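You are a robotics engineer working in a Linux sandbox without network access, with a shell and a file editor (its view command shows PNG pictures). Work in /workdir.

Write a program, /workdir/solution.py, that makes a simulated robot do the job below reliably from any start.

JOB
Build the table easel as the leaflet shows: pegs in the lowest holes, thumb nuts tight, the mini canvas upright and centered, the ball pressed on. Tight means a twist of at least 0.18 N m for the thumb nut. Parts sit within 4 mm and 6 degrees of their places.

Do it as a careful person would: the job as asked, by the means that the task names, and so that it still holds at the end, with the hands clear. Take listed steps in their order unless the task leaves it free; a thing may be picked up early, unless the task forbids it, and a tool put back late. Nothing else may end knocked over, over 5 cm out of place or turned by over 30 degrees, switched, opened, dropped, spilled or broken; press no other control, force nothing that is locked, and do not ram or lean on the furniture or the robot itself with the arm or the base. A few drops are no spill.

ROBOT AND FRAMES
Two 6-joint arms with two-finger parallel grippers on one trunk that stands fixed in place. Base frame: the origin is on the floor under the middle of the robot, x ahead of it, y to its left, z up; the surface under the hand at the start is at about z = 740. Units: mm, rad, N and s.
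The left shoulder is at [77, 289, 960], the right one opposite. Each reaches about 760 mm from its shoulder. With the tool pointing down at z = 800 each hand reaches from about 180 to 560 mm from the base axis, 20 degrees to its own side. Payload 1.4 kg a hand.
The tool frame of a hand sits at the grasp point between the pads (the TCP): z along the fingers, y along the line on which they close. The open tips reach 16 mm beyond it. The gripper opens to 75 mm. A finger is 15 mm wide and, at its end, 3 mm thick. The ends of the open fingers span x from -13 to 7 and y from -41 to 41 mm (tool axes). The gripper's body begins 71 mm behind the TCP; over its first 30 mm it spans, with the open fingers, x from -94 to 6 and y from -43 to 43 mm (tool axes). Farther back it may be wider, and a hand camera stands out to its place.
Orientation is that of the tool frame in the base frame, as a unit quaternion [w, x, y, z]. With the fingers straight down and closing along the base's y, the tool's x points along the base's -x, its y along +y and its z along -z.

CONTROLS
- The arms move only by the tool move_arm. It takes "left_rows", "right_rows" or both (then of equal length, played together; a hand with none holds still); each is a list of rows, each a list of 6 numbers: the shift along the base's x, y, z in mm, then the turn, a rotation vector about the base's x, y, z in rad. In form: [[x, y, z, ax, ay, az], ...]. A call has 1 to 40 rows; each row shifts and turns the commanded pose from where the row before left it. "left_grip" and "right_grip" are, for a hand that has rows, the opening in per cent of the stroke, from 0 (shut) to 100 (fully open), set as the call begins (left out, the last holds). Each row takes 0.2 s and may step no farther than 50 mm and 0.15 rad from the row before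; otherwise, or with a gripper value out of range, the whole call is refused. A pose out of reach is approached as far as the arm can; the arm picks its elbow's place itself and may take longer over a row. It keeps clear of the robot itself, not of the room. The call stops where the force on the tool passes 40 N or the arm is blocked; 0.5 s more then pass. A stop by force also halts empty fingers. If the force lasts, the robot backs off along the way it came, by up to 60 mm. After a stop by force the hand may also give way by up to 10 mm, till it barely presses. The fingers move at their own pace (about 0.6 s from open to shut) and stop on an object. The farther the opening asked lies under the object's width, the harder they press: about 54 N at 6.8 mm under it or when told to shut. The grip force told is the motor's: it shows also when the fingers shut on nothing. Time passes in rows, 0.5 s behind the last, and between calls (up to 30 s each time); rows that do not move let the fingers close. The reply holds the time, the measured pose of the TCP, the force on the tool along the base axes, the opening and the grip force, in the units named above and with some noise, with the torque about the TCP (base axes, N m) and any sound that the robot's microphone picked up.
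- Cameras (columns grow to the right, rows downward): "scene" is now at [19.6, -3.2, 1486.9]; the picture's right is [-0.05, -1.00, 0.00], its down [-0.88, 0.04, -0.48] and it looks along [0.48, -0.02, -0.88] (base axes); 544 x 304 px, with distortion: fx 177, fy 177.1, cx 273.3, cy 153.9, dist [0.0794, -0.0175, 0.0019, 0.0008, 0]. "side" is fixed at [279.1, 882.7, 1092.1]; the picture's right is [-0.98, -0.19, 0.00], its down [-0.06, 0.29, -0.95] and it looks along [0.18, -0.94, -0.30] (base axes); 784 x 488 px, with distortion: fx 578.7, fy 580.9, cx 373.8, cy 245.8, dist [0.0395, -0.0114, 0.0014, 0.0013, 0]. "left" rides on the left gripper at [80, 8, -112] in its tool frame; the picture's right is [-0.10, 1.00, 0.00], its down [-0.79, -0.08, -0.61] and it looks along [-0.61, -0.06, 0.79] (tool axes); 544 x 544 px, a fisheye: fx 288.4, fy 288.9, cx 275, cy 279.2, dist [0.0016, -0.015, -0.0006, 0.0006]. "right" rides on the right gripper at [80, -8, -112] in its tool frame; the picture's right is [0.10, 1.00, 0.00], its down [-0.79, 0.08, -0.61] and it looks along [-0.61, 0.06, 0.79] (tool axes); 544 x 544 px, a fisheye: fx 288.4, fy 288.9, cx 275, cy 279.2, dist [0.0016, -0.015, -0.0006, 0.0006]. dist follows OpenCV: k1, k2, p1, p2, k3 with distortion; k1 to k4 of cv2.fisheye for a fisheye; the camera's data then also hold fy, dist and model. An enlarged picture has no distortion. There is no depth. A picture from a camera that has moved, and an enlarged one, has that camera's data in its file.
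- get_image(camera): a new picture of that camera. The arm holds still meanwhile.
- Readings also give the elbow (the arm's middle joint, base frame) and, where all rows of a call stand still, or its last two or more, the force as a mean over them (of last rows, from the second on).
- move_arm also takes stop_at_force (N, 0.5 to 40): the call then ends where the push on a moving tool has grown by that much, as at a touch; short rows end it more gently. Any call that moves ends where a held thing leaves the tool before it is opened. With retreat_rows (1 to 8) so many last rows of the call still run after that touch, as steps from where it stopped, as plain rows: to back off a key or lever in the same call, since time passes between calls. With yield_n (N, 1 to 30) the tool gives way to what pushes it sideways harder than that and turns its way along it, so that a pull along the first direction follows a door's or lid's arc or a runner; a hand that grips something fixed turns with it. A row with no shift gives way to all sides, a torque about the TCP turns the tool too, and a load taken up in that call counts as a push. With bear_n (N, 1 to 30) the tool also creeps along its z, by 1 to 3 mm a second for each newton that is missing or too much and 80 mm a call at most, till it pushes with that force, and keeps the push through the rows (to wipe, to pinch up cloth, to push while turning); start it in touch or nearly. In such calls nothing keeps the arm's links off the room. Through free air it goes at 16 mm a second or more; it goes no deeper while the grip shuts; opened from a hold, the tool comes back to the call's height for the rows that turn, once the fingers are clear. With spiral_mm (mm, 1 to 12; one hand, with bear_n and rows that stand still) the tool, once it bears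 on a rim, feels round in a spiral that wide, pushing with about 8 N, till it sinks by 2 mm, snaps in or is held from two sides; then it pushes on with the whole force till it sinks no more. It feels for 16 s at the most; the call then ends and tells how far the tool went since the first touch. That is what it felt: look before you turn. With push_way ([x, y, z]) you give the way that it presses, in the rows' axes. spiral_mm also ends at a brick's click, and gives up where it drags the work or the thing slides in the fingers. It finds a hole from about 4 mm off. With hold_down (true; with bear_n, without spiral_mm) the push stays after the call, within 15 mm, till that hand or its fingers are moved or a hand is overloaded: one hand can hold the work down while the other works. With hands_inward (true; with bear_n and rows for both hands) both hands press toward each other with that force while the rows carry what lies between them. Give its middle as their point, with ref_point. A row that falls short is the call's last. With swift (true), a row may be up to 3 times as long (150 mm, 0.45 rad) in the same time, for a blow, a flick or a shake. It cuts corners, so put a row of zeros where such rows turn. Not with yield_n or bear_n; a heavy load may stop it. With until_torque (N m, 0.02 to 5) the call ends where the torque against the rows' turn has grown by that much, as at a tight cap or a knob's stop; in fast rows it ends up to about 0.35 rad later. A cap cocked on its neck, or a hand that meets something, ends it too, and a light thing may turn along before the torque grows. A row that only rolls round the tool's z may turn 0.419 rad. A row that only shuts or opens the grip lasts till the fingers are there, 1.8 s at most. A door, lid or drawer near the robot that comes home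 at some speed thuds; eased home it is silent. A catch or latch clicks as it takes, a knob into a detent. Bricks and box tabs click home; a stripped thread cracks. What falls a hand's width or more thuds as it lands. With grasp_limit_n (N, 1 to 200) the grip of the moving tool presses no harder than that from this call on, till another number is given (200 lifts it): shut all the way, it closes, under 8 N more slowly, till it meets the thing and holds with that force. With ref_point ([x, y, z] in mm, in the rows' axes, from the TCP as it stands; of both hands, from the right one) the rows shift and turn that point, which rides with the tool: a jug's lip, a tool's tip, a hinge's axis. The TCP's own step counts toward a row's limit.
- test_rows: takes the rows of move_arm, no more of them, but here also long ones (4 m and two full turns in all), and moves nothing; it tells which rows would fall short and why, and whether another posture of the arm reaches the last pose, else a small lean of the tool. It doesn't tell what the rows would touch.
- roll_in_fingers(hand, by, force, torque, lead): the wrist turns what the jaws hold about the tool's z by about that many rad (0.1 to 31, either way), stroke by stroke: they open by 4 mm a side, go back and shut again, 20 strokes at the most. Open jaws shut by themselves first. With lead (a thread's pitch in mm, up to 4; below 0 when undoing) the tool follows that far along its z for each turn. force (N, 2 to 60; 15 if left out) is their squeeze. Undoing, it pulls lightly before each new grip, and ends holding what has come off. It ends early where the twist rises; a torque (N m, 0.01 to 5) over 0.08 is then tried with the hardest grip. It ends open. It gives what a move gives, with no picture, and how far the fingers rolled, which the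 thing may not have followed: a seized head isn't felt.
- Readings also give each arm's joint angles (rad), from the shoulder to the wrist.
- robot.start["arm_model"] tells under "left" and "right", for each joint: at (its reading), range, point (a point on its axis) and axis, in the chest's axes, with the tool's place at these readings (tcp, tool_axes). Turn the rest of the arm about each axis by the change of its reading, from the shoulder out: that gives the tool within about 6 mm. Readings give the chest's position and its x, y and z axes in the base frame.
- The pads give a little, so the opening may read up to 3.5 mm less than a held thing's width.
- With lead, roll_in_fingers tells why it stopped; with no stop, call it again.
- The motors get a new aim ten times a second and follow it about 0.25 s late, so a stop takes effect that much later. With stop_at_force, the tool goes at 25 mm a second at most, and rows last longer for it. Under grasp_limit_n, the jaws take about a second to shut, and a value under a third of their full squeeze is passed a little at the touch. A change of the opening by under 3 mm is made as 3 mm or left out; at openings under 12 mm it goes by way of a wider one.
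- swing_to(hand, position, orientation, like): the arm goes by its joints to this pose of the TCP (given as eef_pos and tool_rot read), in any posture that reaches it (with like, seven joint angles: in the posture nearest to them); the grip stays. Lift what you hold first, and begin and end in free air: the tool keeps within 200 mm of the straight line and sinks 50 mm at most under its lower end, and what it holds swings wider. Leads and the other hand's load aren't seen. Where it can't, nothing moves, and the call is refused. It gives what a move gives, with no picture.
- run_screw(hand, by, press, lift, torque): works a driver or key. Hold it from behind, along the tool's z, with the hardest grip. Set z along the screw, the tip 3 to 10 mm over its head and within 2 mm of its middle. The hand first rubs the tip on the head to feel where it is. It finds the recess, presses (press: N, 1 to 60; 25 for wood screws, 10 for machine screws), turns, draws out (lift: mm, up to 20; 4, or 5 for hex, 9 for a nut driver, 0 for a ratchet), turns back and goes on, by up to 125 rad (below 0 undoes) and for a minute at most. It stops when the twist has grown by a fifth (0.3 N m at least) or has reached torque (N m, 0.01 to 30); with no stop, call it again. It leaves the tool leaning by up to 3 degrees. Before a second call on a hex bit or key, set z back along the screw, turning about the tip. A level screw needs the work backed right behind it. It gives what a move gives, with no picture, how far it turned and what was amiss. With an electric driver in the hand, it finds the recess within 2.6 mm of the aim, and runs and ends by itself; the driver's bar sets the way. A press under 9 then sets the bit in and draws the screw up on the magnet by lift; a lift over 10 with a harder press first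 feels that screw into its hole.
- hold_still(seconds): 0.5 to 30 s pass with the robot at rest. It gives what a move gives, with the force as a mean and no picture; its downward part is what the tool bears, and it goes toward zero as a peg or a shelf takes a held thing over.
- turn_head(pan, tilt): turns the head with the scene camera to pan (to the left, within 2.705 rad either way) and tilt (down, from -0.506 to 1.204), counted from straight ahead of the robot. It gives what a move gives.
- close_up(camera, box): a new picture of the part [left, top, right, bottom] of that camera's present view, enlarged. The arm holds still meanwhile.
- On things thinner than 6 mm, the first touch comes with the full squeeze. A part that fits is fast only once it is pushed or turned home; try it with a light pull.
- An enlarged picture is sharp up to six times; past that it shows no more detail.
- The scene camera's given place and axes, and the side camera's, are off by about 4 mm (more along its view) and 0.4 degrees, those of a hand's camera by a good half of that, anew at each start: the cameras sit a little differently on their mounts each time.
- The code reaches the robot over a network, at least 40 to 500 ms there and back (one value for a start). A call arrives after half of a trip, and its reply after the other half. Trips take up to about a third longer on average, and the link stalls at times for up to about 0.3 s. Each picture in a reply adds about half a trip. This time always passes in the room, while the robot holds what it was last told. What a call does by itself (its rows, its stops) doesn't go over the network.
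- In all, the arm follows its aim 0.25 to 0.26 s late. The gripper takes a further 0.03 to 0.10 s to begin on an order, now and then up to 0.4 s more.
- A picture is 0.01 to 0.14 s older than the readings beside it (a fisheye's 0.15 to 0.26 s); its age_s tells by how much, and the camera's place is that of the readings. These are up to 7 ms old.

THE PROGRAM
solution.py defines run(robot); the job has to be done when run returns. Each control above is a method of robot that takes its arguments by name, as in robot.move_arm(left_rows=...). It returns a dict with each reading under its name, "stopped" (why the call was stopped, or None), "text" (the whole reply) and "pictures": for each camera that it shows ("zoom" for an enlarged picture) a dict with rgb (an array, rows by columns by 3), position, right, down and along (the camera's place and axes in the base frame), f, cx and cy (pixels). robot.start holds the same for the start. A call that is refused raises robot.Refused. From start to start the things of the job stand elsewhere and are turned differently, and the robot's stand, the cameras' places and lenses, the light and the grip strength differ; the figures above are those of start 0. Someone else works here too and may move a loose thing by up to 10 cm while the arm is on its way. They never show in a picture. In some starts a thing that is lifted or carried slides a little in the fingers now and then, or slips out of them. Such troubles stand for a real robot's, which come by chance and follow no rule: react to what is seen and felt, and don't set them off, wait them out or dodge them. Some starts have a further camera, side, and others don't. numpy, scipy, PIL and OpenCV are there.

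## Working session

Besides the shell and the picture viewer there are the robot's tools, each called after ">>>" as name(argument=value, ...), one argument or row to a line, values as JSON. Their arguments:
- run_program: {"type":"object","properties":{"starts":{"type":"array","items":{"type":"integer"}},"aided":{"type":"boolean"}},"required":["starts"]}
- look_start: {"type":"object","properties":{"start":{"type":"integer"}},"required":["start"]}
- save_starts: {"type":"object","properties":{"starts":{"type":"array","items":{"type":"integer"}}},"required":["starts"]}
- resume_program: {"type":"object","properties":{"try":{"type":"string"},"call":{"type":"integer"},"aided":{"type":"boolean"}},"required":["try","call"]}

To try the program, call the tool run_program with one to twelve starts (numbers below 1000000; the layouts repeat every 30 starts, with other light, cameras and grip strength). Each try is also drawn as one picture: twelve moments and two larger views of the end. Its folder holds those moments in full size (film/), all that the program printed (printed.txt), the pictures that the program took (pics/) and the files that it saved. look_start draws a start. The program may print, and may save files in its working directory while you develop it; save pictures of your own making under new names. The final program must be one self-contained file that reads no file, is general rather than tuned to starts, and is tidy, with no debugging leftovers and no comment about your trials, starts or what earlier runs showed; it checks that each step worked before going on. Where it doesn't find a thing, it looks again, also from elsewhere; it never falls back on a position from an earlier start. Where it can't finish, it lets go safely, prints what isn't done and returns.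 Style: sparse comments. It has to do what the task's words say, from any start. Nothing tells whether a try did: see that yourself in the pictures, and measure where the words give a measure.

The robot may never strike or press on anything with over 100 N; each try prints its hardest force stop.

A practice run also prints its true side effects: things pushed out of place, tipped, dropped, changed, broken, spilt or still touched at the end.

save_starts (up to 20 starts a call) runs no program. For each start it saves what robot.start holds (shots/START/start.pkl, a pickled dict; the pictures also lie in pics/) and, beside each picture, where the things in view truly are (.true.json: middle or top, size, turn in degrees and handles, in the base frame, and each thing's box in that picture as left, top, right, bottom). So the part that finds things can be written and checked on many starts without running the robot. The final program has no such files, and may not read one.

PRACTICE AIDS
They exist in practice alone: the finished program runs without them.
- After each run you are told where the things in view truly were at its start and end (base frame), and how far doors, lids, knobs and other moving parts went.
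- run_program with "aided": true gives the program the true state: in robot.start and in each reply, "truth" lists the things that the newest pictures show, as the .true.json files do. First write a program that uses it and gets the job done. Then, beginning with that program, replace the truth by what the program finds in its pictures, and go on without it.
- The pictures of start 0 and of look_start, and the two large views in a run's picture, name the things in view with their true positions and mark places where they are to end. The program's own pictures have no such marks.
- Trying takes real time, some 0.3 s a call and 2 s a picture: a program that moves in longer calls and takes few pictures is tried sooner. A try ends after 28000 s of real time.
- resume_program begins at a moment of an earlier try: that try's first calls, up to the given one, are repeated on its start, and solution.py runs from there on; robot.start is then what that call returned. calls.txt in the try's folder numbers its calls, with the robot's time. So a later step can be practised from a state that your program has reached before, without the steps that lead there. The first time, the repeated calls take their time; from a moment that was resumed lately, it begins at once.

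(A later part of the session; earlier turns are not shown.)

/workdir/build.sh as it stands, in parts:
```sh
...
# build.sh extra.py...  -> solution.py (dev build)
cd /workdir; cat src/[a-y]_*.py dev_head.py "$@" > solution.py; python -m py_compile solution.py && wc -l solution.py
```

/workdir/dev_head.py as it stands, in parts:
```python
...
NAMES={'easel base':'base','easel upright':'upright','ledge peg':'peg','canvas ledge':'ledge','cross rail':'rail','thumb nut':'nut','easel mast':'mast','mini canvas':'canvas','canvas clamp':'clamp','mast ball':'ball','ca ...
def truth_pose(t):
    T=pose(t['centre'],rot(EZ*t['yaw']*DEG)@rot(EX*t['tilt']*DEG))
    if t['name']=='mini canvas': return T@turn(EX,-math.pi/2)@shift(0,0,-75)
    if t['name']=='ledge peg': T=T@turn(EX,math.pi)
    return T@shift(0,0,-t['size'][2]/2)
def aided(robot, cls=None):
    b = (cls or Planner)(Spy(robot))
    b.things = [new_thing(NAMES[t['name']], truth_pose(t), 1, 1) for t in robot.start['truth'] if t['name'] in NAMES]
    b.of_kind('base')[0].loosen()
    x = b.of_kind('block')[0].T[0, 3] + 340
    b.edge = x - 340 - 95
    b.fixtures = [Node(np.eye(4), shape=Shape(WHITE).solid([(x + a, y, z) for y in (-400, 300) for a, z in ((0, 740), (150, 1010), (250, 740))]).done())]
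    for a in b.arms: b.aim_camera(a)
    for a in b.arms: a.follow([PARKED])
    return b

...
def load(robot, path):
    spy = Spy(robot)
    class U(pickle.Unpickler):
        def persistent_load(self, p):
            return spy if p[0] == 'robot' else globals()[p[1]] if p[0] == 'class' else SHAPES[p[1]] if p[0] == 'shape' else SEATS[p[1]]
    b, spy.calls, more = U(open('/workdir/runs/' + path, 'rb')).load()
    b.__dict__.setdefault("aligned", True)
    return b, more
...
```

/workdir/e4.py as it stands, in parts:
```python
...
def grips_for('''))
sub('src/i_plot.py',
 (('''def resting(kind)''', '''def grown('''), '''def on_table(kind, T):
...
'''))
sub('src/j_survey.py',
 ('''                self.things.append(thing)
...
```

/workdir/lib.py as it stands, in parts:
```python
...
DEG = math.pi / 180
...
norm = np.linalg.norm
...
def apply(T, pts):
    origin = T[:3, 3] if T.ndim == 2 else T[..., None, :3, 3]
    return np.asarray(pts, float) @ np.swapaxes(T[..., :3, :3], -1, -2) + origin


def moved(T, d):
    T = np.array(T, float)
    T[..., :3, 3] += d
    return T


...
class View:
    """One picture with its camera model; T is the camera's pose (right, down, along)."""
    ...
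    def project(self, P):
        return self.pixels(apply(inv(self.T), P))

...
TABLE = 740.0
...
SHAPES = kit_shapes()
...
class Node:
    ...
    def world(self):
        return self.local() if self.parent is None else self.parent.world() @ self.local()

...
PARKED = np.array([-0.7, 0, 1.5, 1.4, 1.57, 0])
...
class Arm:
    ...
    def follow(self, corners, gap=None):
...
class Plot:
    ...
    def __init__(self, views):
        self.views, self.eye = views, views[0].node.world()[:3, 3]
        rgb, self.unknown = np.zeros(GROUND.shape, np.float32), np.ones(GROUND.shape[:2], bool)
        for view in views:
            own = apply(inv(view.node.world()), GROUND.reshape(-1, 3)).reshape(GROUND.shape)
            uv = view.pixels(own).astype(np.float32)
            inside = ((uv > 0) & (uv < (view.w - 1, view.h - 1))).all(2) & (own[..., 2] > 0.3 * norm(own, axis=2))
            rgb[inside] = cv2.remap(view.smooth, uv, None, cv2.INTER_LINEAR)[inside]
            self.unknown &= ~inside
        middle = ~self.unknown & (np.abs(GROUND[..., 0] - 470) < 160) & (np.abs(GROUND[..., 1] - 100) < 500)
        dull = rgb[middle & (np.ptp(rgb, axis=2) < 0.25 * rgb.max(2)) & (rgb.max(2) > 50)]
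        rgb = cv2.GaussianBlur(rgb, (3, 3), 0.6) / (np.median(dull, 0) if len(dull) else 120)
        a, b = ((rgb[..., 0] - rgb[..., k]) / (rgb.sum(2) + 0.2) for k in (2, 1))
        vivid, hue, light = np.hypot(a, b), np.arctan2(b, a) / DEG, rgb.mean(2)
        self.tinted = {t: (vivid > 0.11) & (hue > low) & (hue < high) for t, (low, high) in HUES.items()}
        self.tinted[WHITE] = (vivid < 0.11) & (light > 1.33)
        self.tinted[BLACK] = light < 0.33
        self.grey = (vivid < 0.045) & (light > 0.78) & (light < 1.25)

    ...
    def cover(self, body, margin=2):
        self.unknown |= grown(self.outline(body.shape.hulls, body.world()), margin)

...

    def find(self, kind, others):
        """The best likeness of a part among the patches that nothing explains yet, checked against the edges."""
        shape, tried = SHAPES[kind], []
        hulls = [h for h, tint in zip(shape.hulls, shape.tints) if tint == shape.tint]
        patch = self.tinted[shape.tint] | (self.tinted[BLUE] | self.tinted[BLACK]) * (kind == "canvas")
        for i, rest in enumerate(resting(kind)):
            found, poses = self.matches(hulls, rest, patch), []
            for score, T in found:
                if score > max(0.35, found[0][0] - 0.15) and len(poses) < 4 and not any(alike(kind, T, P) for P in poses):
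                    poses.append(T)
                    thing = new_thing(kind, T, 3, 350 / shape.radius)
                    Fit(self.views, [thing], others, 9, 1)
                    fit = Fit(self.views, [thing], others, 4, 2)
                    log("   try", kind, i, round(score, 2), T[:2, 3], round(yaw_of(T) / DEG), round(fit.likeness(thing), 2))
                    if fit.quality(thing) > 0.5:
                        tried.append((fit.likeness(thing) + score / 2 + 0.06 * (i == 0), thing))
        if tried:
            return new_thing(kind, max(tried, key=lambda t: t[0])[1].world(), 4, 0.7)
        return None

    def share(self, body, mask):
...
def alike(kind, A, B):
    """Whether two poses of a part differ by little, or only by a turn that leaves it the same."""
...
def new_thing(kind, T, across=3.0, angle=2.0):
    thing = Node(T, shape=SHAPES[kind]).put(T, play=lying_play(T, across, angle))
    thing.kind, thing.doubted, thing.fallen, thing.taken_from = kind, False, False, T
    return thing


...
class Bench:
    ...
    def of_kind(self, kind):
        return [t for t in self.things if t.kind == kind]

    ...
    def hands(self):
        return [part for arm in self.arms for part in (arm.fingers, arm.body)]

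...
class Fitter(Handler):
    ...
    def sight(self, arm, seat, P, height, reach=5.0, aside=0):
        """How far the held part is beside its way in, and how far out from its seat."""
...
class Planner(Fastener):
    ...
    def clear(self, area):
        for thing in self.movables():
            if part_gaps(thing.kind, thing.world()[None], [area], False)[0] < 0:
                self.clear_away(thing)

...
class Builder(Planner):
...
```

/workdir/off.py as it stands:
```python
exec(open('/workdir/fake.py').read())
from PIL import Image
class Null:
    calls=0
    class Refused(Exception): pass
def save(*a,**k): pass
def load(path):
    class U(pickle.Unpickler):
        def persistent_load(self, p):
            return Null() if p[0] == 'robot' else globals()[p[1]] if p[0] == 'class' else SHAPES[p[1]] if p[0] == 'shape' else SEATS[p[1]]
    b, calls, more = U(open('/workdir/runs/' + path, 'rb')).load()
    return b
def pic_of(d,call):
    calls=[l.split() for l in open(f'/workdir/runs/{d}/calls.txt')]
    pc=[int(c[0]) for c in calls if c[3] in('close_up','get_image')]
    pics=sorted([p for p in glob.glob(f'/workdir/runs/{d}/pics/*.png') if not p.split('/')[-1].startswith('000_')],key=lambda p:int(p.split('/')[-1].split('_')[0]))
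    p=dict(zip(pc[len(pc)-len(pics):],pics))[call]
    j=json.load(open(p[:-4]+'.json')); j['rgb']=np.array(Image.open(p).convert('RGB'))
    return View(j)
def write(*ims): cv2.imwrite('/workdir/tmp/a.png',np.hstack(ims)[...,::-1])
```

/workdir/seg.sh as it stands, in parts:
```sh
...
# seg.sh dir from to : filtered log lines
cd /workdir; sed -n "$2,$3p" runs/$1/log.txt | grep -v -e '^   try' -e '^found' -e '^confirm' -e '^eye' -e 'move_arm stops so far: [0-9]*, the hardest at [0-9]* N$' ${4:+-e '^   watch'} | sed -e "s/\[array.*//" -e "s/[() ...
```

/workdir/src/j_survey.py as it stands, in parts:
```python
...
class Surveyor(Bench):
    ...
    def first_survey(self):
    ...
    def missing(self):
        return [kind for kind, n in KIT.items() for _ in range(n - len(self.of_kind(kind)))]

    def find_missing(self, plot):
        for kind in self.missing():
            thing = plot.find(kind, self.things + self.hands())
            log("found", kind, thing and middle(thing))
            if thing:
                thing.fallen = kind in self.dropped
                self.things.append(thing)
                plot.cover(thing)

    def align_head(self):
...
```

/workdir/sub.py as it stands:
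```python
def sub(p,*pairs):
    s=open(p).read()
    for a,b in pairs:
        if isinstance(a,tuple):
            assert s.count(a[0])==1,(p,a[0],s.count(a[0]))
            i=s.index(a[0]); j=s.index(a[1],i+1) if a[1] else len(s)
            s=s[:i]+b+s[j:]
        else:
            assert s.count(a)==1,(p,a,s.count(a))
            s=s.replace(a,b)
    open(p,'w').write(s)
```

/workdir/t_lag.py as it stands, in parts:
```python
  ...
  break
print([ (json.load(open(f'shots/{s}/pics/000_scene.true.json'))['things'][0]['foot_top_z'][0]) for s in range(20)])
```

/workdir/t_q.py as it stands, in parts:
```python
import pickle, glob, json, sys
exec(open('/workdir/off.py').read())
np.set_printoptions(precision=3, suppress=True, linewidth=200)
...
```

View /workdir/tmp/a.png

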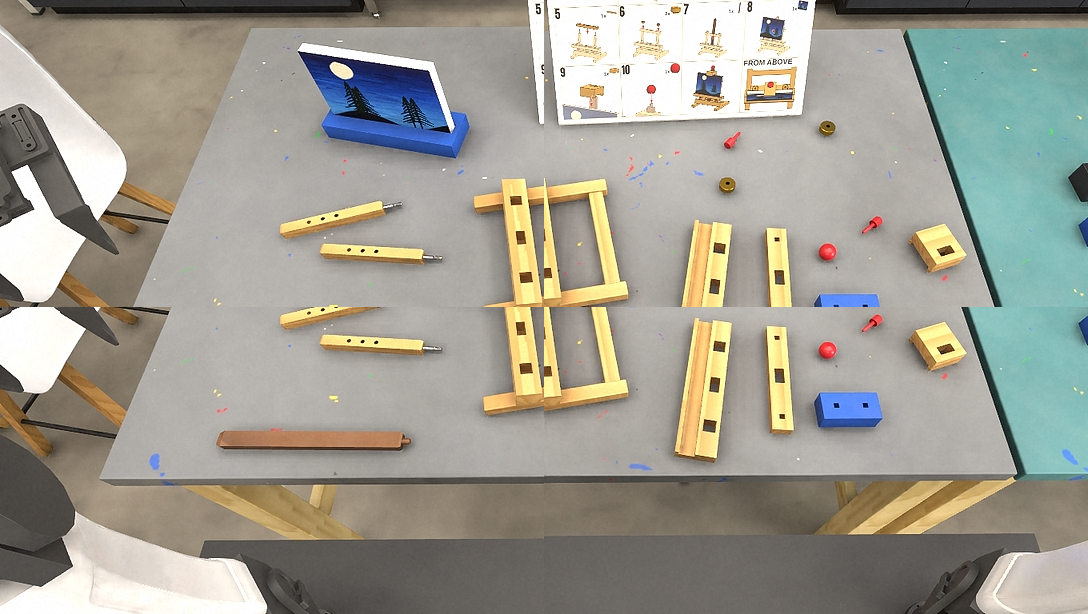

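```bash
cd /workdir; ls shots | tr '\n' ' '; echo; cat t_col.py | head -60; cat fake.py | head -40; cat src/c_cam.py
```

```text
0 1 10 11 12 13 14 15 16 17 18 19 2 3 4 5 6 7 8 9 
exec(open('/workdir/lib.py').read())
import collections
R=collections.defaultdict(list)
for s in range(31,41):
    d=pickle.load(open(f'runs/017_start{s}/survey.pkl','rb')); views=[View(p) for p in d['pics']]
    X,Y=np.meshgrid(np.arange(150,900,1.5),np.arange(-600,700,1.5),indexing='ij'); P=np.dstack([X,Y,0*X+TABLE]); im=np.zeros(X.shape+(3,),np.float32)
    for v in views:
        uv=v.project(P).astype(np.float32); ok=((uv>0)&(uv<(v.w-1,v.h-1))).all(-1); im[ok]=cv2.remap(v.smooth,uv,None,cv2.INTER_LINEAR)[ok]
    tab=np.median(im[(X>330)&(X<620)&(Y>-350)&(Y<600)],0); im=im/tab; tot=im.sum(2)+.2
    F=np.dstack([(im[...,0]-im[...,2])/tot,(im[...,0]-im[...,1])/tot,im.mean(2)]); eye=views[0].T[:3,3]; allm=np.zeros(X.shape,np.uint8)
    for t in layout(s-30):
        k=NAMES[t['name']]; m=np.zeros(X.shape,np.uint8)
        for h in SHAPES[k].hulls:
            p=apply(truth_pose(t),h); p=eye+(p-eye)*((TABLE-eye[2])/(p[:,2:]-eye[2])); q=((p[:,1::-1]-(-600,150))/1.5).astype(np.int32); cv2.fillConvexPoly(m,cv2.convexHull(q),1)
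        allm|=m
        m=cv2.dilate(m,np.ones((5,5)))>0; f=F[m]; f=f[np.hypot(f[:,0],f[:,1])>.09] if k!='canvas' else f; R[k].append(f)
    R['table'].append(F[(X>330)&(X<620)&(Y>-350)&(Y<600)&(cv2.dilate(allm,np.ones((15,15)))==0)])
    R['leaflet'].append(F[(X>840)&(Y>-200)&(Y<50)&(F[...,2]>1.2)])
    print(s,tab,np.median(R['mast'][-1],0),np.median(R['base'][-1],0),np.median(R['nut'][-1],0),np.median(R['ball'][-1],0),np.median(R['block'][-1],0))
for k,v in R.items():
    v=np.vstack(v); print(k,*np.percentile(v,[2,15,50,85,98],0).T,np.percentile(np.arctan2(v[:,1],v[:,0])/DEG,[2,15,50,85,98]).round())
exec(open('/workdir/lib.py').read())
VERB=[False]
def log(*a):
    if VERB[0]: print(*a)
def show(*a): pass
class FakeRobot:
    class Refused(Exception): pass
    def __init__(self,s):
        self.start=pickle.load(open(f'/workdir/shots/{s}/start.pkl','rb')); self.r={k:v for k,v in self.start.items() if k!='pictures'}; self.r['stopped']=None
        self.T={h:from_reading(self.start[h+'_eef_pos'],self.start[h+'_tool_rot']) for h in SIDE}; self.t=0
    def move_arm(self,**kw):
        for h in SIDE:
            for row in kw.get(h+'_rows',[]): self.T[h]=stepped(self.T[h],np.array(row)); self.t+=.2
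            if h+'_grip' in kw: self.r[h+'_finger_gap']=kw[h+'_grip']*.75
            q=Rotation.from_matrix(self.T[h][:3,:3]).as_quat(); self.r[h+"_joint angles"]=np.insert(joints_for(h,self.T[h])[0],2,0); self.r[h+'_eef_pos']=self.T[h][:3,3]; self.r[h+'_tool_rot']=[q[3],*q[:3]]
        self.t+=.8
        return dict(self.r)
def fake(s,cls,seed=0):
    b=cls(FakeRobot(s)); rng=np.random.default_rng(seed*100+s)
    b.things=[new_thing(NAMES[t['name']],truth_pose(t),1,1) for t in layout(s)]
    x=b.of_kind('block')[0].T[0,3]+340; b.edge=x-435
    b.fixtures=[Node(np.eye(4),shape=Shape(WHITE).solid([(x+40+a,y,z) for y in (-400,300) for a,z in ((0,740),(150,1010),(250,740))]).done())]
    for a in b.arms:
        a.x=np.clip(rng.normal(size=24),-1.6,1.6)*(seed>0); a.foot,a.tip,a.offset,a.sag=a._unpack(a.x); a._locate(); a.follow([PARKED+a.offset])
    return b


# ---------------------------------------------------------------- cameras

class View:
    """One picture with its camera model; T is the camera's pose (right, down, along)."""

    def __init__(self, pic):
        self.rgb = np.asarray(pic["rgb"], np.uint8)
        self.smooth = self.rgb.astype(np.float32)
        self.h, self.w = self.rgb.shape[:2]
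        u, _, vt = np.linalg.svd(np.column_stack([pic["right"], pic["down"], pic["along"]]))
        self.T = pose(pic["position"], u @ vt)
        self.f = np.array([pic["f"], pic.get("fy", pic["f"])], float)
        self.c = np.array([pic["cx"], pic["cy"]], float)
        self.dist = np.asarray(pic["dist"], float) if "dist" in pic else None
        self.fisheye = pic.get("model") == "fisheye"

    def _bend(self, t):
        k, t2 = self.dist, t * t
        return t * (1 + t2 * (k[0] + t2 * (k[1] + t2 * (k[2] + t2 * k[3]))))

    def _warp(self, n):
        k = self.dist
        x, y = n[..., 0], n[..., 1]
        r2 = np.minimum(x * x + y * y, 5.0)
        g = 1 + r2 * (k[0] + r2 * (k[1] + r2 * k[4]))
        return np.stack([x * g + 2 * k[2] * x * y + k[3] * (r2 + 2 * x * x),
                         y * g + k[2] * (r2 + 2 * y * y) + 2 * k[3] * x * y], -1)

    def pixels(self, P):
        """Pixels of points given in the camera's own axes."""
        P = np.asarray(P, float)
        if self.fisheye:
            r = np.maximum(np.hypot(P[..., 0], P[..., 1]), 1e-9)
            n = P[..., :2] * (self._bend(np.minimum(np.arctan2(r, P[..., 2]), 1.8)) / r)[..., None]
        else:
            n = P[..., :2] / np.maximum(P[..., 2:], 1e-3)
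            if self.dist is not None:
                n = self._warp(n)
        return n * self.f + self.c

    def project(self, P):
        return self.pixels(apply(inv(self.T), P))

    def rays(self, uv):
        """Unit rays in the camera's own axes."""
        n = (np.asarray(uv, float) - self.c) / self.f
        if self.fisheye:
            r = np.maximum(np.hypot(n[..., 0], n[..., 1]), 1e-9)
            t = r.copy()
            for _ in range(8):
                t += r - self._bend(t)
            return np.concatenate([n * (np.sin(t) / r)[..., None], np.cos(t)[..., None]], -1)
        m = n.copy()
        if self.dist is not None:
            for _ in range(15):
                m += n - self._warp(m)
        d = np.concatenate([m, np.ones_like(m[..., :1])], -1)
        return d / norm(d, axis=-1, keepdims=True)

    def on_level(self, uv, z):
        d = self.rays(uv) @ self.T[:3, :3].T
        return self.T[:3, 3] + d * ((z - self.T[2, 3]) / np.minimum(d[..., 2:], -1e-3))

    def box_around(self, P, least=50):
        """A square part of the picture that holds points (camera axes), if it is worth enlarging."""
        uv = np.clip(self.pixels(P), 0, (self.w, self.h))
        half = min(max(least, (uv.max(0) - uv.min(0)).max() / 2), min(self.w, self.h) / 2)
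        middle = np.clip((uv.max(0) + uv.min(0)) / 2, half, (self.w - half, self.h - half))
        rays = self.rays(middle + half * np.array([(-1, -1), (-1, 1), (1, -1), (1, 1)]))
        if np.ptp(rays[:, :2] / rays[:, 2:], axis=0).max() < 2.2:
            return [int(v) for v in np.r_[middle - half, middle + half]]
        return None
```

>>> save_starts(
  starts=[43,60,61,62,63,64,65,66,67,68,69,70,71,72,73,74,75,76,77,78],
)

```text
shots/43: start.pkl, pics/000_scene.true.json, pics/000_right.true.json, pics/000_left.true.json, pics/000_side.true.json
shots/60: start.pkl, pics/000_scene.true.json, pics/000_right.true.json, pics/000_left.true.json, pics/000_side.true.json
shots/61: start.pkl, pics/000_scene.true.json, pics/000_right.true.json, pics/000_left.true.json, pics/000_side.true.json
shots/62: start.pkl, pics/000_scene.true.json, pics/000_right.true.json, pics/000_left.true.json, pics/000_side.true.json
shots/63: start.pkl, pics/000_scene.true.json, pics/000_right.true.json, pics/000_left.true.json, pics/000_side.true.json
shots/64: start.pkl, pics/000_scene.true.json, pics/000_right.true.json, pics/000_left.true.json, pics/000_side.true.json
shots/65: start.pkl, pics/000_scene.true.json, pics/000_right.true.json, pics/000_left.true.json, pics/000_side.true.json
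shots/66: start.pkl, pics/000_scene.true.json, pics/000_right.true.json, pics/000_left.true.json, pics/000_side.true.json
shots/67: start.pkl, pics/000_scene.true.json, pics/000_right.true.json, pics/000_left.true.json, pics/000_side.true.json
shots/68: start.pkl, pics/000_scene.true.json, pics/000_right.true.json, pics/000_left.true.json, pics/000_side.true.json
shots/69: start.pkl, pics/000_scene.true.json, pics/000_right.true.json, pics/000_left.true.json, pics/000_side.true.json
shots/70: start.pkl, pics/000_scene.true.json, pics/000_right.true.json, pics/000_left.true.json, pics/000_side.true.json
shots/71: start.pkl, pics/000_scene.true.json, pics/000_right.true.json, pics/000_left.true.json, pics/000_side.true.json
shots/72: start.pkl, pics/000_scene.true.json, pics/000_right.true.json, pics/000_left.true.json, pics/000_side.true.json
shots/73: start.pkl, pics/000_scene.true.json, pics/000_right.true.json, pics/000_left.true.json, pics/000_side.true.json
shots/74: start.pkl, pics/000_scene.true.json, pics/000_right.true.json, pics/000_left.true.json, pics/000_side.true.json
shots/75: start.pkl, pics/000_scene.true.json, pics/000_right.true.json, pics/000_left.true.json, pics/000_side.true.json
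shots/76: start.pkl, pics/000_scene.true.json, pics/000_right.true.json, pics/000_left.true.json, pics/000_side.true.json
shots/77: start.pkl, pics/000_scene.true.json, pics/000_right.true.json, pics/000_left.true.json, pics/000_side.true.json
shots/78: start.pkl, pics/000_scene.true.json, pics/000_right.true.json, pics/000_left.true.json, pics/000_side.true.json
```

>>> save_starts(
  starts=[90,91,92,93,94,95,96,97,98,99,100,101,102,103,104,105,106,107,108,109],
)

```text
shots/90: start.pkl, pics/000_scene.true.json, pics/000_right.true.json, pics/000_left.true.json, pics/000_side.true.json
shots/91: start.pkl, pics/000_scene.true.json, pics/000_right.true.json, pics/000_left.true.json, pics/000_side.true.json
shots/92: start.pkl, pics/000_scene.true.json, pics/000_right.true.json, pics/000_left.true.json, pics/000_side.true.json
shots/93: start.pkl, pics/000_scene.true.json, pics/000_right.true.json, pics/000_left.true.json, pics/000_side.true.json
shots/94: start.pkl, pics/000_scene.true.json, pics/000_right.true.json, pics/000_left.true.json, pics/000_side.true.json
shots/95: start.pkl, pics/000_scene.true.json, pics/000_right.true.json, pics/000_left.true.json, pics/000_side.true.json
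shots/96: start.pkl, pics/000_scene.true.json, pics/000_right.true.json, pics/000_left.true.json, pics/000_side.true.json
shots/97: start.pkl, pics/000_scene.true.json, pics/000_right.true.json, pics/000_left.true.json, pics/000_side.true.json
shots/98: start.pkl, pics/000_scene.true.json, pics/000_right.true.json, pics/000_left.true.json, pics/000_side.true.json
shots/99: start.pkl, pics/000_scene.true.json, pics/000_right.true.json, pics/000_left.true.json, pics/000_side.true.json
shots/100: start.pkl, pics/000_scene.true.json, pics/000_right.true.json, pics/000_left.true.json, pics/000_side.true.json
shots/101: start.pkl, pics/000_scene.true.json, pics/000_right.true.json, pics/000_left.true.json, pics/000_side.true.json
shots/102: start.pkl, pics/000_scene.true.json, pics/000_right.true.json, pics/000_left.true.json, pics/000_side.true.json
shots/103: start.pkl, pics/000_scene.true.json, pics/000_right.true.json, pics/000_left.true.json, pics/000_side.true.json
shots/104: start.pkl, pics/000_scene.true.json, pics/000_right.true.json, pics/000_left.true.json, pics/000_side.true.json
shots/105: start.pkl, pics/000_scene.true.json, pics/000_right.true.json, pics/000_left.true.json, pics/000_side.true.json
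shots/106: start.pkl, pics/000_scene.true.json, pics/000_right.true.json, pics/000_left.true.json, pics/000_side.true.json
shots/107: start.pkl, pics/000_scene.true.json, pics/000_right.true.json, pics/000_left.true.json, pics/000_side.true.json
shots/108: start.pkl, pics/000_scene.true.json, pics/000_right.true.json, pics/000_left.true.json, pics/000_side.true.json
shots/109: start.pkl, pics/000_scene.true.json, pics/000_right.true.json, pics/000_left.true.json, pics/000_side.true.json
```

>>> save_starts(
  starts=[120,121,122,123,124,125,126,127,128,129,130,131,132,133,134,135,136,137,138,139],
)

```text
shots/120: start.pkl, pics/000_scene.true.json, pics/000_right.true.json, pics/000_left.true.json, pics/000_side.true.json
shots/121: start.pkl, pics/000_scene.true.json, pics/000_right.true.json, pics/000_left.true.json, pics/000_side.true.json
shots/122: start.pkl, pics/000_scene.true.json, pics/000_right.true.json, pics/000_left.true.json, pics/000_side.true.json
shots/123: start.pkl, pics/000_scene.true.json, pics/000_right.true.json, pics/000_left.true.json, pics/000_side.true.json
shots/124: start.pkl, pics/000_scene.true.json, pics/000_right.true.json, pics/000_left.true.json, pics/000_side.true.json
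shots/125: start.pkl, pics/000_scene.true.json, pics/000_right.true.json, pics/000_left.true.json, pics/000_side.true.json
shots/126: start.pkl, pics/000_scene.true.json, pics/000_right.true.json, pics/000_left.true.json, pics/000_side.true.json
shots/127: start.pkl, pics/000_scene.true.json, pics/000_right.true.json, pics/000_left.true.json, pics/000_side.true.json
shots/128: start.pkl, pics/000_scene.true.json, pics/000_right.true.json, pics/000_left.true.json, pics/000_side.true.json
shots/129: start.pkl, pics/000_scene.true.json, pics/000_right.true.json, pics/000_left.true.json, pics/000_side.true.json
shots/130: start.pkl, pics/000_scene.true.json, pics/000_right.true.json, pics/000_left.true.json, pics/000_side.true.json
shots/131: start.pkl, pics/000_scene.true.json, pics/000_right.true.json, pics/000_left.true.json, pics/000_side.true.json
shots/132: start.pkl, pics/000_scene.true.json, pics/000_right.true.json, pics/000_left.true.json, pics/000_side.true.json
shots/133: start.pkl, pics/000_scene.true.json, pics/000_right.true.json, pics/000_left.true.json, pics/000_side.true.json
shots/134: start.pkl, pics/000_scene.true.json, pics/000_right.true.json, pics/000_left.true.json, pics/000_side.true.json
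shots/135: start.pkl, pics/000_scene.true.json, pics/000_right.true.json, pics/000_left.true.json, pics/000_side.true.json
shots/136: start.pkl, pics/000_scene.true.json, pics/000_right.true.json, pics/000_left.true.json, pics/000_side.true.json
shots/137: start.pkl, pics/000_scene.true.json, pics/000_right.true.json, pics/000_left.true.json, pics/000_side.true.json
shots/138: start.pkl, pics/000_scene.true.json, pics/000_right.true.json, pics/000_left.true.json, pics/000_side.true.json
shots/139: start.pkl, pics/000_scene.true.json, pics/000_right.true.json, pics/000_left.true.json, pics/000_side.true.json
```

```bash
cd /workdir; cat src/[a-y]_*.py > lib.py; grep -n "def layout\|def truth_pose\|^NAMES" *.py | head; cat > t_col2.py <<'EOF'
import pickle,glob,json,sys,collections
exec(open('/workdir/off.py').read())
src=open('dev_head.py').read(); exec(src[src.index('NAMES='):src.index('def aided')])
rows=[]
for s in sorted(int(d.split('/')[-1]) for d in glob.glob('shots/*')):
    st=pickle.load(open(f'shots/{s}/start.pkl','rb'))
    tr=json.load(open(f'shots/{s}/pics/000_scene.true.json')); tr=tr if isinstance(tr,list) else tr['things']
    v=View(st['pictures']['scene'])
    g=v.project([(x,y,TABLE) for x in np.arange(330,620,6) for y in np.arange(-350,600,6)]).astype(int)
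    px=v.smooth[g[:,1],g[:,0]]; px=px[(np.ptp(px,axis=1)<.25*px.max(1))&(px.max(1)>50)]
    tab=np.median(px,0); out={}
    for t in tr:
        k=NAMES.get(t['name'])
        if k in('base','ledge','rail','upright','clamp','mast','nut','ball','block'):
            m=np.zeros((v.h,v.w),np.uint8)
            for h in SHAPES[k].hulls: cv2.fillConvexPoly(m,cv2.convexHull(v.project(apply(truth_pose(t),h)).round().astype(np.int32)),1)
            raw=v.smooth[m>0]; n=raw/tab
            a,b=((n[:,0]-n[:,j])/(n.sum(1)+.2) for j in (2,1)); ok=np.hypot(a,b)>.11
            key='wood' if k in('base','ledge','rail','upright','clamp') else k
            out.setdefault(key,[]).append(np.c_[np.arctan2(b,a)/DEG,np.hypot(a,b),raw[:,0]>250][ok])
    o={k:np.vstack(x) for k,x in out.items()}
    f=lambda k,q: np.percentile(o[k][:,0],q).round().astype(int).tolist() if k in o and len(o[k]) else None
    rows.append((np.percentile(o['wood'][:,0],30),s,tab.astype(int).tolist(),f('wood',[10,30,50,90]),round(np.median(o['wood'][:,1]),2),round(o['wood'][:,2].mean(),2),f('mast',[15,50,85]),f('nut',[15,50,85]),f('ball',[50]),f('block',[50])))
rows.sort()
for r in rows[:14]+rows[-8:]: print(*r[1:])
print('brightest',sorted(r[2] for r in rows)[-3:],'darkest',sorted(r[2] for r in rows)[:3])
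print('mast',sorted(r[6] for r in rows if r[6])[:4],sorted((r[6][::-1]) for r in rows if r[6])[-4:])
EOF
python t_col2.py
```

```text
dev_head.py:7:NAMES={'easel base':'base','easel upright':'upright','ledge peg':'peg','canvas ledge':'ledge','cross rail':'rail','thumb nut':'nut','easel mast':'mast','mini canvas':'canvas','canvas clamp':'clamp','mast ball':'ball','canvas holder':'holder','peg holder':'block'}
dev_head.py:8:def truth_pose(t):
geo.py:37:def truth_pose(t):
solution.py:2810:NAMES={'easel base':'base','easel upright':'upright','ledge peg':'peg','canvas ledge':'ledge','cross rail':'rail','thumb nut':'nut','easel mast':'mast','mini canvas':'canvas','canvas clamp':'clamp','mast ball':'ball','canvas holder':'holder','peg holder':'block'}
solution.py:2811:def truth_pose(t):
103 [154, 149, 144] [16, 18, 20, 24] 0.18 0.04 [30, 31, 32] [16, 17, 18] [46] [-163]
96 [152, 144, 133] [13, 19, 21, 23] 0.17 0.28 [30, 31, 31] [18, 18, 19] [46] [-163]
67 [146, 144, 139] [18, 19, 21, 23] 0.18 0.01 [29, 30, 30] [6, 8, 18] [45] [-163]
107 [160, 154, 143] [18, 20, 21, 24] 0.18 0.25 [30, 31, 32] [17, 18, 19] [45] [-164]
131 [151, 145, 140] [18, 21, 22, 25] 0.21 0.35 [31, 32, 32] [19, 20, 21] [46] [-165]
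43 [139, 135, 130] [19, 21, 22, 24] 0.21 0.31 [30, 31, 32] [16, 17, 19] [46] [-164]
65 [136, 131, 129] [20, 21, 22, 24] 0.2 0.03 [30, 31, 32] [17, 18, 19] [46] [-164]
91 [143, 146, 157] [19, 21, 22, 25] 0.2 0.16 [31, 31, 33] [17, 17, 19] [46] [-163]
16 [146, 149, 154] [20, 21, 23, 25] 0.19 0.03 [31, 32, 33] [17, 18, 23] [46] [-163]
77 [128, 125, 125] [21, 22, 22, 24] 0.22 0.0 [31, 31, 32] [17, 18, 19] [46] [-164]
4 [104, 94, 87] [20, 22, 23, 25] 0.21 0.0 [30, 31, 32] [17, 18, 20] [45] [-165]
133 [143, 143, 143] [21, 22, 22, 24] 0.21 0.04 [30, 31, 32] [16, 17, 18] [46] [-164]
124 [142, 142, 138] [20, 22, 23, 24] 0.2 0.2 [30, 31, 32] [14, 14, 16] None [-165]
90 [133, 132, 123] [20, 22, 23, 25] 0.2 0.14 [31, 32, 32] [12, 15, 18] [46] [-164]
2 [110, 114, 117] [23, 23, 23, 24] 0.22 0.0 [31, 32, 32] [17, 18, 18] None [-164]
63 [103, 103, 104] [23, 23, 24, 25] 0.22 0.0 [31, 32, 32] [17, 17, 18] [46] [-165]
64 [135, 142, 149] [22, 23, 24, 25] 0.21 0.06 [31, 31, 32] [17, 17, 18] [46] [-164]
121 [111, 116, 119] [23, 23, 24, 25] 0.23 0.0 [30, 31, 32] [16, 18, 19] [46] [-164]
122 [104, 112, 119] [23, 23, 24, 25] 0.22 0.0 [31, 32, 32] [17, 18, 20] [46] [-164]
68 [124, 122, 121] [23, 23, 24, 25] 0.21 0.0 [31, 32, 33] [18, 19, 21] [46] [-165]
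136 [128, 129, 127] [23, 23, 24, 25] 0.21 0.0 [31, 32, 33] [19, 20, 24] [46] [-164]
129 [110, 111, 110] [23, 24, 24, 25] 0.24 0.0 [30, 31, 32] [18, 19, 20] [47] [-164]
brightest [[152, 144, 133], [154, 149, 144], [160, 154, 143]] darkest [[103, 103, 104], [104, 94, 87], [104, 112, 119]]
mast [[29, 30, 30], [29, 31, 32], [30, 31, 31], [30, 31, 31]] [[33, 32, 31], [33, 32, 31], [33, 32, 31], [33, 32, 31]]
```

```bash
cd /workdir; cat > t_col3.py <<'EOF'
import pickle,glob,json,sys,collections
exec(open('/workdir/off.py').read())
src=open('dev_head.py').read(); exec(src[src.index('NAMES='):src.index('def aided')])
def pv(p):
    j=json.load(open(p[:-4]+'.json')); j['rgb']=np.array(Image.open(p).convert('RGB')); return View(j)
d='runs/048_start43/pics/'
tr=json.load(open('shots/43/pics/000_scene.true.json')); tr=tr if isinstance(tr,list) else tr['things']
for name in ['000_scene','006_scene','007_zoom','008_zoom','009_zoom','010_zoom']:
    v=pv(d+name+'.png')
    g=v.project([(x,y,TABLE) for x in np.arange(330,620,6) for y in np.arange(-350,600,6)]).astype(int); g=g[((g>=0)&(g<(v.w,v.h))).all(1)]
    px=v.smooth[g[:,1],g[:,0]]; px=px[(np.ptp(px,axis=1)<.25*px.max(1))&(px.max(1)>50)]
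    tab=np.median(px,0); print(name,tab)
    for t in tr:
        k=NAMES.get(t['name'])
        if k in('base','ledge','rail','upright','clamp'):
            m=np.zeros((v.h,v.w),np.uint8)
            for h in SHAPES[k].hulls: cv2.fillConvexPoly(m,cv2.convexHull(v.project(apply(truth_pose(t),h)).round().astype(np.int32)),1)
            raw=v.smooth[m>0]; n=raw/tab
            if len(raw)<30: continue
            a,b=((n[:,0]-n[:,j])/(n.sum(1)+.2) for j in (2,1)); ok=np.hypot(a,b)>.11
            print('   ',k,np.median(raw[ok],0),np.percentile(np.arctan2(b,a)[ok]/DEG,[10,30,50,90]).round(),round((raw[ok,0]>250).mean(),2), round(ok.mean(),2))
EOF
python t_col3.py; sed -n 1,30p runs/048_start43/log.txt | cut -c1-100
```

```text
000_scene [139. 135. 130.]
    base [226. 172. 103.] [20. 22. 23. 25.] 0.25 0.6
    upright [207. 169. 102.] [16. 19. 21. 24.] 0.32 0.74
    upright [243.5 196.  123.5] [19. 20. 21. 24.] 0.43 0.75
    ledge [221. 169. 104.] [19. 22. 23. 24.] 0.24 0.95
    rail [246. 190. 118.] [19. 21. 22. 24.] 0.43 0.88
    clamp [245.5 195.  117. ] [14. 18. 20. 25.] 0.43 0.84
006_scene [182. 178. 173.]
    base [251. 215. 136.] [ 1.  9. 15. 24.] 0.51 0.76
    upright [193. 151. 105.] [ 1. 13. 19. 24.] 0.35 0.64
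    upright [236.5 204.5 137.5] [ 4.  9. 15. 23.] 0.46 0.63
    ledge [252. 207. 127.] [ 5. 13. 17. 23.] 0.55 0.72
    rail [246.  228.  142.5] [ 0.  5. 12. 21.] 0.43 0.51
    clamp [230. 190. 126.] [ 0.  7. 17. 25.] 0.38 0.66
007_zoom [176. 173. 169.]
    base [253. 217. 127.] [ 3. 12. 15. 25.] 0.62 0.93
    upright [212. 168. 104.] [ 4.  7. 18. 25.] 0.44 0.8
    upright [251. 225. 136.] [ 6.  8. 13. 25.] 0.5 0.79
008_zoom [176. 173. 168.]
    base [253. 214. 126.] [ 3. 13. 16. 25.] 0.57 0.9
    upright [193.  144.5  86. ] [ 5. 12. 23. 25.] 0.35 0.88
    upright [251. 225. 137.] [ 5.  8. 13. 25.] 0.51 0.79
009_zoom [179. 174. 170.]
    base [254. 227. 139.] [-0.  4. 10. 24.] 0.65 0.88
    ledge [254. 210. 127.] [-0.  9. 16. 23.] 0.63 0.81
    rail [254. 237. 149.] [-2.  1.  6. 25.] 0.66 0.75
    clamp [249. 223. 134.] [-4.  4. 11. 25.] 0.49 0.77
010_zoom [171. 166. 160.]
    base [254. 226. 137.] [ 0.  5. 11. 24.] 0.64 0.86
    ledge [253. 206. 126.] [ 3. 11. 18. 24.] 0.58 0.8
    rail [254. 235. 147.] [-2.  2.  7. 25.] 0.64 0.71
    clamp [247. 209. 130.] [-3.  6. 14. 25.] 0.46 0.73
SAVED -3 call 2
CLOCK -4 ready 2 1
stand 0.8885175664095972
   try base 0 0.38 [476.24 111.08] -171 1.47
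found base [477.97 110.7  765.88]
   try ledge 0 0.42 [ 407.03 -100.37] 170 1.46
   try ledge 0 0.41 [ 407.03 -100.37] -10 0.79
   try ledge 1 0.41 [ 404.07 -100.37] 170 1.22
   try ledge 1 0.41 [ 401.11 -100.37] -10 1.32
   try ledge 2 0.4 [375.13 -93.23] -13 1.03
   try ledge 2 0.4 [379.58 -73.73] 167 1.02
   try ledge 2 0.4 [390.12 -96.22] -10 0.83
   try ledge 3 0.41 [372.79 -93.34] 170 1.02
   try ledge 3 0.41 [379.58 -73.73] -13 1.04
found ledge [ 405.35 -102.71  750.  ]
found rail None
found clamp None
found upright None
found upright None
   try mast 0 0.7 [322.65 527.21] 180 1.27
   try mast 0 0.69 [322.65 277.17] 0 1.22
   try mast 1 0.94 [320.61 274.43] 90 0.77
   try mast 1 0.94 [320.61 527.48] -90 0.81
found mast [322.18 399.97 746.  ]
   try nut 0 0.74 [ 711.77 -329.89] 0 1.37
   try nut 0 0.73 [ 591.53 -150.86] 0 1.38
   try nut 1 0.77 [ 593.01 -150.86] 0 1.31
   try nut 1 0.74 [ 714.74 -331.37] 0 1.33
   try nut 2 0.88 [ 596.79 -151.5 ] 75 1.2
   try nut 2 0.87 [ 592.05 -157.22] 30 1.12
```

```bash
cd /workdir; cat > /tmp/p3.py <<'EOF'
from sub import sub
sub('src/i_plot.py',
 ('''        middle = ~self.unknown &''', '''        red, green, blue = rgb.transpose(2, 0, 1)
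        rgb[..., 0] = np.where(red > 235, np.maximum(red, 1.65 * green - 0.65 * blue), red)  # bright wood burns out in red
        middle = ~self.unknown &'''),
 ('''    def find(self, kind, others):''', '''    def find(self, kind, others, least):'''),
 ('''        if tried:
            return new_thing(kind, max(tried, key=lambda t: t[0])[1].world(), 4, 0.7)
        return None
''', '''        merit, thing = max(tried, key=lambda t: t[0], default=(0, None))
        log("   merit", kind, merit)
        return new_thing(kind, thing.world(), 4, 0.7) if merit > least else None
'''))
sub('src/j_survey.py',
 ('''        for kind in self.missing():
            thing = plot.find(kind, self.things + self.hands())
            log("found", kind, thing and middle(thing))
            if thing:
                thing.fallen = kind in self.dropped
                self.things.append(thing)
                plot.cover(thing)
''', '''        """The plain finds go first, so that a part isn't taken for another that is out of sight."""
        for least in (1.45, 0):
            for kind in self.missing():
                thing = plot.find(kind, self.things + self.hands(), least)
                log("found", kind, thing and middle(thing))
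                if thing:
                    thing.fallen = kind in self.dropped
                    self.things.append(thing)
                    plot.cover(thing)
'''))
EOF
python /tmp/p3.py; cat src/[a-y]_*.py > lib.py; cat > t_surv.py <<'EOF'
import pickle,glob,json,sys,collections,time
exec(open('/workdir/off.py').read())
src=open('dev_head.py').read(); exec(src[src.index('NAMES='):src.index('def aided')])
def pj(p,gain):
    j=json.load(open(p[:-4]+'.json')); j['rgb']=np.clip(np.array(Image.open(p).convert('RGB'))*gain,0,255).astype(np.uint8); return j
def sets():
    out={}
    for d in sorted(glob.glob('runs/*_start*')):
        s=int(d.split('start')[1]); n=int(d.split('/')[1][:3])
        if n<20 or not glob.glob(d+'/calls.txt'): continue
        pics=sorted(p for p in glob.glob(d+'/pics/*.png') if '/000_' not in p)
        k=[i for i,p in enumerate(pics[:8]) if 'scene' in p]
        if k and len(pics)>k[0]+4 and all('zoom' in p for p in pics[k[0]+1:k[0]+5]) and int(pics[k[0]].split('/')[-1].split('_')[0])<15: out[s]=pics[k[0]:k[0]+5]
    return out
class R(FakeRobot):
    def __init__(self,s,pics,level):
        super().__init__(s%30); self.r['text']=''; self.i=0
        im=np.array(Image.open(pics[1]).convert('RGB')); self.level=np.median(im[120:,250:,1])
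        self.pics=[pj(p,1 if level is None else level/self.level) for p in pics]
    def turn_head(self,**k): pass
    def get_image(self,**k): return dict(pictures=dict(scene=self.pics[0]))
    def close_up(self,**k): self.i+=1; return dict(pictures=dict(zoom=self.pics[1+(self.i-1)%4]))
MER=[]
def log(*a):
    if a[0]=='   merit': MER.append((round(a[2],2),a[1]))
level=None if sys.argv[1]=='-' else float(sys.argv[1])
for s,pics in sorted(sets().items()):
    if len(sys.argv)>2 and str(s) not in sys.argv[2:]: continue
    r=R(s,pics,level); b=Builder(r); MER.clear()
    for a in b.arms: a.follow([PARKED])
    t0=time.time()
    try: b.first_survey()
    except Trouble as e: print(s,r.level,'FAIL',e); continue
    tr={}
    for c in ('scene','left','right','side'):
        for f in glob.glob(f'shots/{s%30}/pics/000_{c}.true.json'):
            x=json.load(open(f))
            for t in (x if isinstance(x,list) else x['things']):
                if t['name'] in NAMES: tr[t['name'],round(t['centre'][0]),round(t['centre'][1])]=t
    bad=[]
    for t in tr.values():
        k=NAMES[t['name']]; T=truth_pose(t)
        c=[x for x in b.of_kind(k) if norm(apply(T,SHAPES[k].centre)-middle(x))<18]
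        if not c: bad.append(k+('?' if k in b.missing() else '!!'))
        elif not alike(k,moved(T,middle(c[0])-apply(T,SHAPES[k].centre)),c[0].world()) and k!='holder': bad.append(k+'~')
    print(s,int(r.level),round(b.edge),[round(e) for e in b.ends],len(b.fixtures),bad,sorted(m for m in MER if m[0])[:2],round(time.time()-t0),flush=True)
EOF
(python t_surv.py - > tmp/s1.txt 2>&1 &) ; timeout 560 python t_surv.py 200 > tmp/s2.txt 2>&1; paste -d'|' tmp/s1.txt tmp/s2.txt | sed 's/np.float64//g' | cut -c1-220
```

```text
0 109 270 [-574, 640] 1 [] [((1.53), 'block'), ((1.79), 'mast')] 9|0 109 270 [-574, 640] 0 [] [((1.52), 'block'), ((1.55), 'upright')] 13
1 116 315 [-527, 678] 1 [] [((1.51), 'block'), ((1.82), 'peg')] 11|1 116 315 [-527, 678] 0 [] [((1.51), 'block'), ((1.74), 'upright')] 13
2 128 268 [-466, 744] 1 [] [((1.5), 'block'), ((1.8), 'mast')] 11|2 128 268 [-466, 744] 0 [] [((1.49), 'block'), ((1.77), 'upright')] 14
3 125 222 [-418, 787] 1 [] [((1.5), 'block'), ((1.72), 'rail')] 11|3 125.0 FAIL the base or the canvas holder can't be found
4 81 270 [-374, 790] 1 [] [((1.5), 'block'), ((1.72), 'rail')] 9|4 81 270 [-374, 790] 0 [] [((1.5), 'block'), ((1.52), 'upright')] 12
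5 123 267 [-410, 790] 1 [] [((1.49), 'block'), ((1.71), 'rail')] 9|5 123 267 [-410, 790] 0 [] [((1.49), 'block'), ((1.68), 'rail')] 11
6 106 322 [-413, 781] 1 [] [((1.46), 'block'), ((1.74), 'nut')] 10|6 106 322 [-413, 782] 0 [] [((1.45), 'block'), ((1.58), 'upright')] 13
7 102 222 [-420, 776] 1 [] [((1.47), 'block'), ((1.78), 'mast')] 10|7 102.0 FAIL the base or the canvas holder can't be found
8 118 184 [-472, 734] 1 ['peg?'] [((1.49), 'block'), ((1.74), 'rail')] 9|8 118 184 [-472, 734] 0 ['peg?'] [((1.49), 'block'), ((1.68), 'rail')] 10
9 106 273 [-376, 790] 1 ['mast~'] [((1.49), 'block'), ((1.66), 'mast')] 10|9 106.0 FAIL the base or the canvas holder can't be found
10 134 226 [-522, 684] 1 [] [((1.5), 'block'), ((1.77), 'peg')] 11|10 134 226 [-521, 685] 0 [] [((1.5), 'block'), ((1.7), 'ledge')] 12
11 149 184 [-418, 774] 1 [] [((1.47), 'block'), ((1.68), 'mast')] 10|11 149 184 [-418, 774] 1 [] [((1.47), 'block'), ((1.68), 'mast')] 10
12 127 195 [-370, 790] 1 [] [((1.47), 'block'), ((1.74), 'mast')] 10|12 127 195 [-370, 790] 1 [] [((1.47), 'block'), ((1.74), 'mast')] 10
13 123 262 [-512, 685] 1 [] [((1.46), 'block'), ((1.75), 'mast')] 9|13 123 262 [-512, 685] 0 ['canvas!!'] [((1.48), 'block'), ((1.75), 'mast')] 12
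14 120 224 [-514, 685] 1 [] [((1.46), 'block'), ((1.78), 'upright')] 10|14 120.0 FAIL the base or the canvas holder can't be found
15 96 219 [-370, 790] 1 [] [((1.49), 'block'), ((1.81), 'mast')] 9|15 96 219 [-370, 790] 0 [] [((1.49), 'block'), ((1.75), 'upright')] 11
16 141 270 [-425, 775] 1 [] [((1.51), 'block'), ((1.79), 'mast')] 9|16 141 270 [-425, 775] 0 [] [((1.5), 'block'), ((1.78), 'upright')] 11
17 108 212 [-570, 631] 1 [] [((1.47), 'block'), ((1.82), 'mast')] 10|17 108 212 [-570, 631] 0 [] [((1.47), 'block'), ((1.74), 'upright')] 11
18 141 188 [-419, 787] 1 [] [((1.49), 'block'), ((1.8), 'mast')] 9|18 141 188 [-419, 787] 0 [] [((1.49), 'block'), ((1.71), 'upright')] 9
19 106 226 [-479, 727] 1 [] [((1.49), 'block'), ((1.78), 'mast')] 10|19 106.0 FAIL the base or the canvas holder can't be found
30 124 266 [-564, 634] 1 [] [((1.47), 'block'), ((1.77), 'upright')] 9|30 124 266 [-564, 634] 0 [] [((1.47), 'block'), ((1.71), 'upright')] 11
32 146 268 [-468, 733] 1 [] [((1.48), 'block'), ((1.78), 'clamp')] 10|32 146 268 [-468, 733] 0 [] [((1.47), 'block'), ((1.67), 'rail')] 11
34 108 266 [-362, 790] 1 [] [((1.49), 'block'), ((1.71), 'mast')] 9|34 108 266 [-362, 790] 0 ['canvas!!'] [((1.49), 'block'), ((1.57), 'upright')] 11
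36 107 324 [-413, 790] 1 [] [((1.52), 'block'), ((1.84), 'mast')] 10|36 107 324 [-413, 790] 0 ['rail?'] [((1.52), 'block'), ((1.52), 'upright')] 13
39 120 273 [-377, 790] 1 [] [((1.5), 'block'), ((1.68), 'peg')] 9|39 120.0 FAIL the base or the canvas holder can't be found
40 123 226 [-524, 674] 1 [] [((1.49), 'block'), ((1.75), 'mast')] 9|40 123 226 [-524, 674] 0 [] [((1.49), 'block'), ((1.49), 'ledge')] 10
41 136 189 [-422, 778] 1 [] [((1.48), 'block'), ((1.8), 'mast')] 9|41 136 189 [-422, 778] 1 [] [((1.47), 'block'), ((1.77), 'upright')] 8
42 149 188 [-364, 790] 1 [] [((1.48), 'block'), ((1.72), 'mast')] 10|42 149 188 [-364, 790] 1 [] [((1.48), 'block'), ((1.72), 'mast')] 9
43 170 272 [-518, 676] 1 [] [((1.48), 'block'), ((1.68), 'mast')] 10|43 170 272 [-518, 676] 0 [] [((1.47), 'block'), ((1.68), 'mast')] 12
44 147 220 [-518, 678] 1 [] [((1.46), 'block'), ((1.8), 'mast')] 9|44 147.0 FAIL the base or the canvas holder can't be found
```

```bash
cd /workdir; cat > /tmp/p4.py <<'EOF'
from sub import sub
sub('src/i_plot.py',
 ('''        rgb = cv2.GaussianBlur(rgb, (3, 3), 0.6) / (np.median(dull, 0) if len(dull) else 120)
''', '''        table = np.median(dull, 0) if len(dull) else 120
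        rgb = cv2.GaussianBlur(rgb, (3, 3), 0.6) / table
'''),
 ('''(light > 1.33)''', '''(light > min(1.33, 236 / np.mean(table)))'''))
EOF
python /tmp/p4.py; cat src/[a-y]_*.py > lib.py; (timeout 560 python t_surv.py 60 > tmp/s1.txt 2>&1 &) ; timeout 560 python t_surv.py 200 > tmp/s2.txt 2>&1; sleep 5; paste -d'|' tmp/s1.txt tmp/s2.txt | sed 's/np.float64//g; s/\[((.*)\] [0-9]*|/|/; s/\[((.*$//' | cut -c1-220
```

```text
0 109 270 [-574, 640] 1 [] |0 109 270 [-574, 640] 1 [] 
1 116 315 [-527, 678] 1 [] |1 116 315 [-527, 678] 1 [] 
2 128 268 [-466, 744] 1 [] |2 128 268 [-466, 744] 1 [] 
3 125 222 [-418, 787] 1 [] |3 125 222 [-418, 787] 1 [] 
4 81 270 [-374, 790] 1 [] |4 81 270 [-374, 790] 1 [] 
5 123 267 [-410, 790] 1 [] |5 123 267 [-410, 790] 1 [] 
6 106 322 [-413, 781] 1 [] |6 106 322 [-413, 782] 1 [] 
7 102 222 [-420, 776] 1 [] |7 102 222 [-420, 776] 1 [] 
8 118 184 [-472, 734] 1 ['peg?'] |8 118 184 [-472, 734] 1 ['peg?'] 
9 106 273 [-376, 790] 1 ['mast~'] |9 106 273 [-376, 790] 1 ['mast~'] 
10 134 226 [-521, 684] 1 [] |10 134 226 [-521, 685] 1 [] 
11 149 184 [-418, 774] 1 [] |11 149 184 [-418, 774] 1 [] 
12 127 195 [-370, 790] 1 [] |12 127 195 [-370, 790] 1 [] 
13 123 262 [-512, 685] 1 [] |13 123 262 [-512, 685] 1 [] 
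14 120 224 [-514, 685] 1 [] |14 120 224 [-514, 685] 1 [] 
15 96 219 [-370, 790] 1 [] |15 96 219 [-370, 790] 1 [] 
16 141 270 [-425, 775] 1 [] |16 141 270 [-425, 775] 1 [] 
17 108 212 [-570, 631] 1 [] |17 108 212 [-570, 631] 1 [] 
18 141 188 [-419, 787] 1 [] |18 141 188 [-419, 787] 1 [] 
19 106 226 [-479, 727] 1 [] |19 106 226 [-479, 727] 1 [] 
30 124 266 [-564, 634] 1 [] |30 124 266 [-564, 634] 1 [] 
32 146 268 [-468, 733] 1 [] |32 146 268 [-468, 733] 1 [] 
34 108 266 [-362, 790] 1 [] |34 108 266 [-362, 790] 1 [] 
36 107 324 [-413, 790] 1 [] |36 107 324 [-413, 790] 1 ['rail?'] 
39 120 273 [-377, 790] 1 [] |39 120 273 [-377, 790] 1 [] 
40 123 226 [-524, 674] 1 [] |40 123 226 [-524, 674] 1 [] 
41 136 189 [-422, 778] 1 [] |41 136 189 [-422, 778] 1 [] 
42 149 188 [-364, 790] 1 [] |42 149 188 [-364, 790] 1 [] 
43 170 272 [-518, 676] 1 ['upright?', 'upright?', 'rail?', 'clamp?'] |43 170 272 [-518, 676] 1 [] 
44 147 220 [-518, 678] 1 [] |44 147 220 [-518, 678] 1 [] 
```

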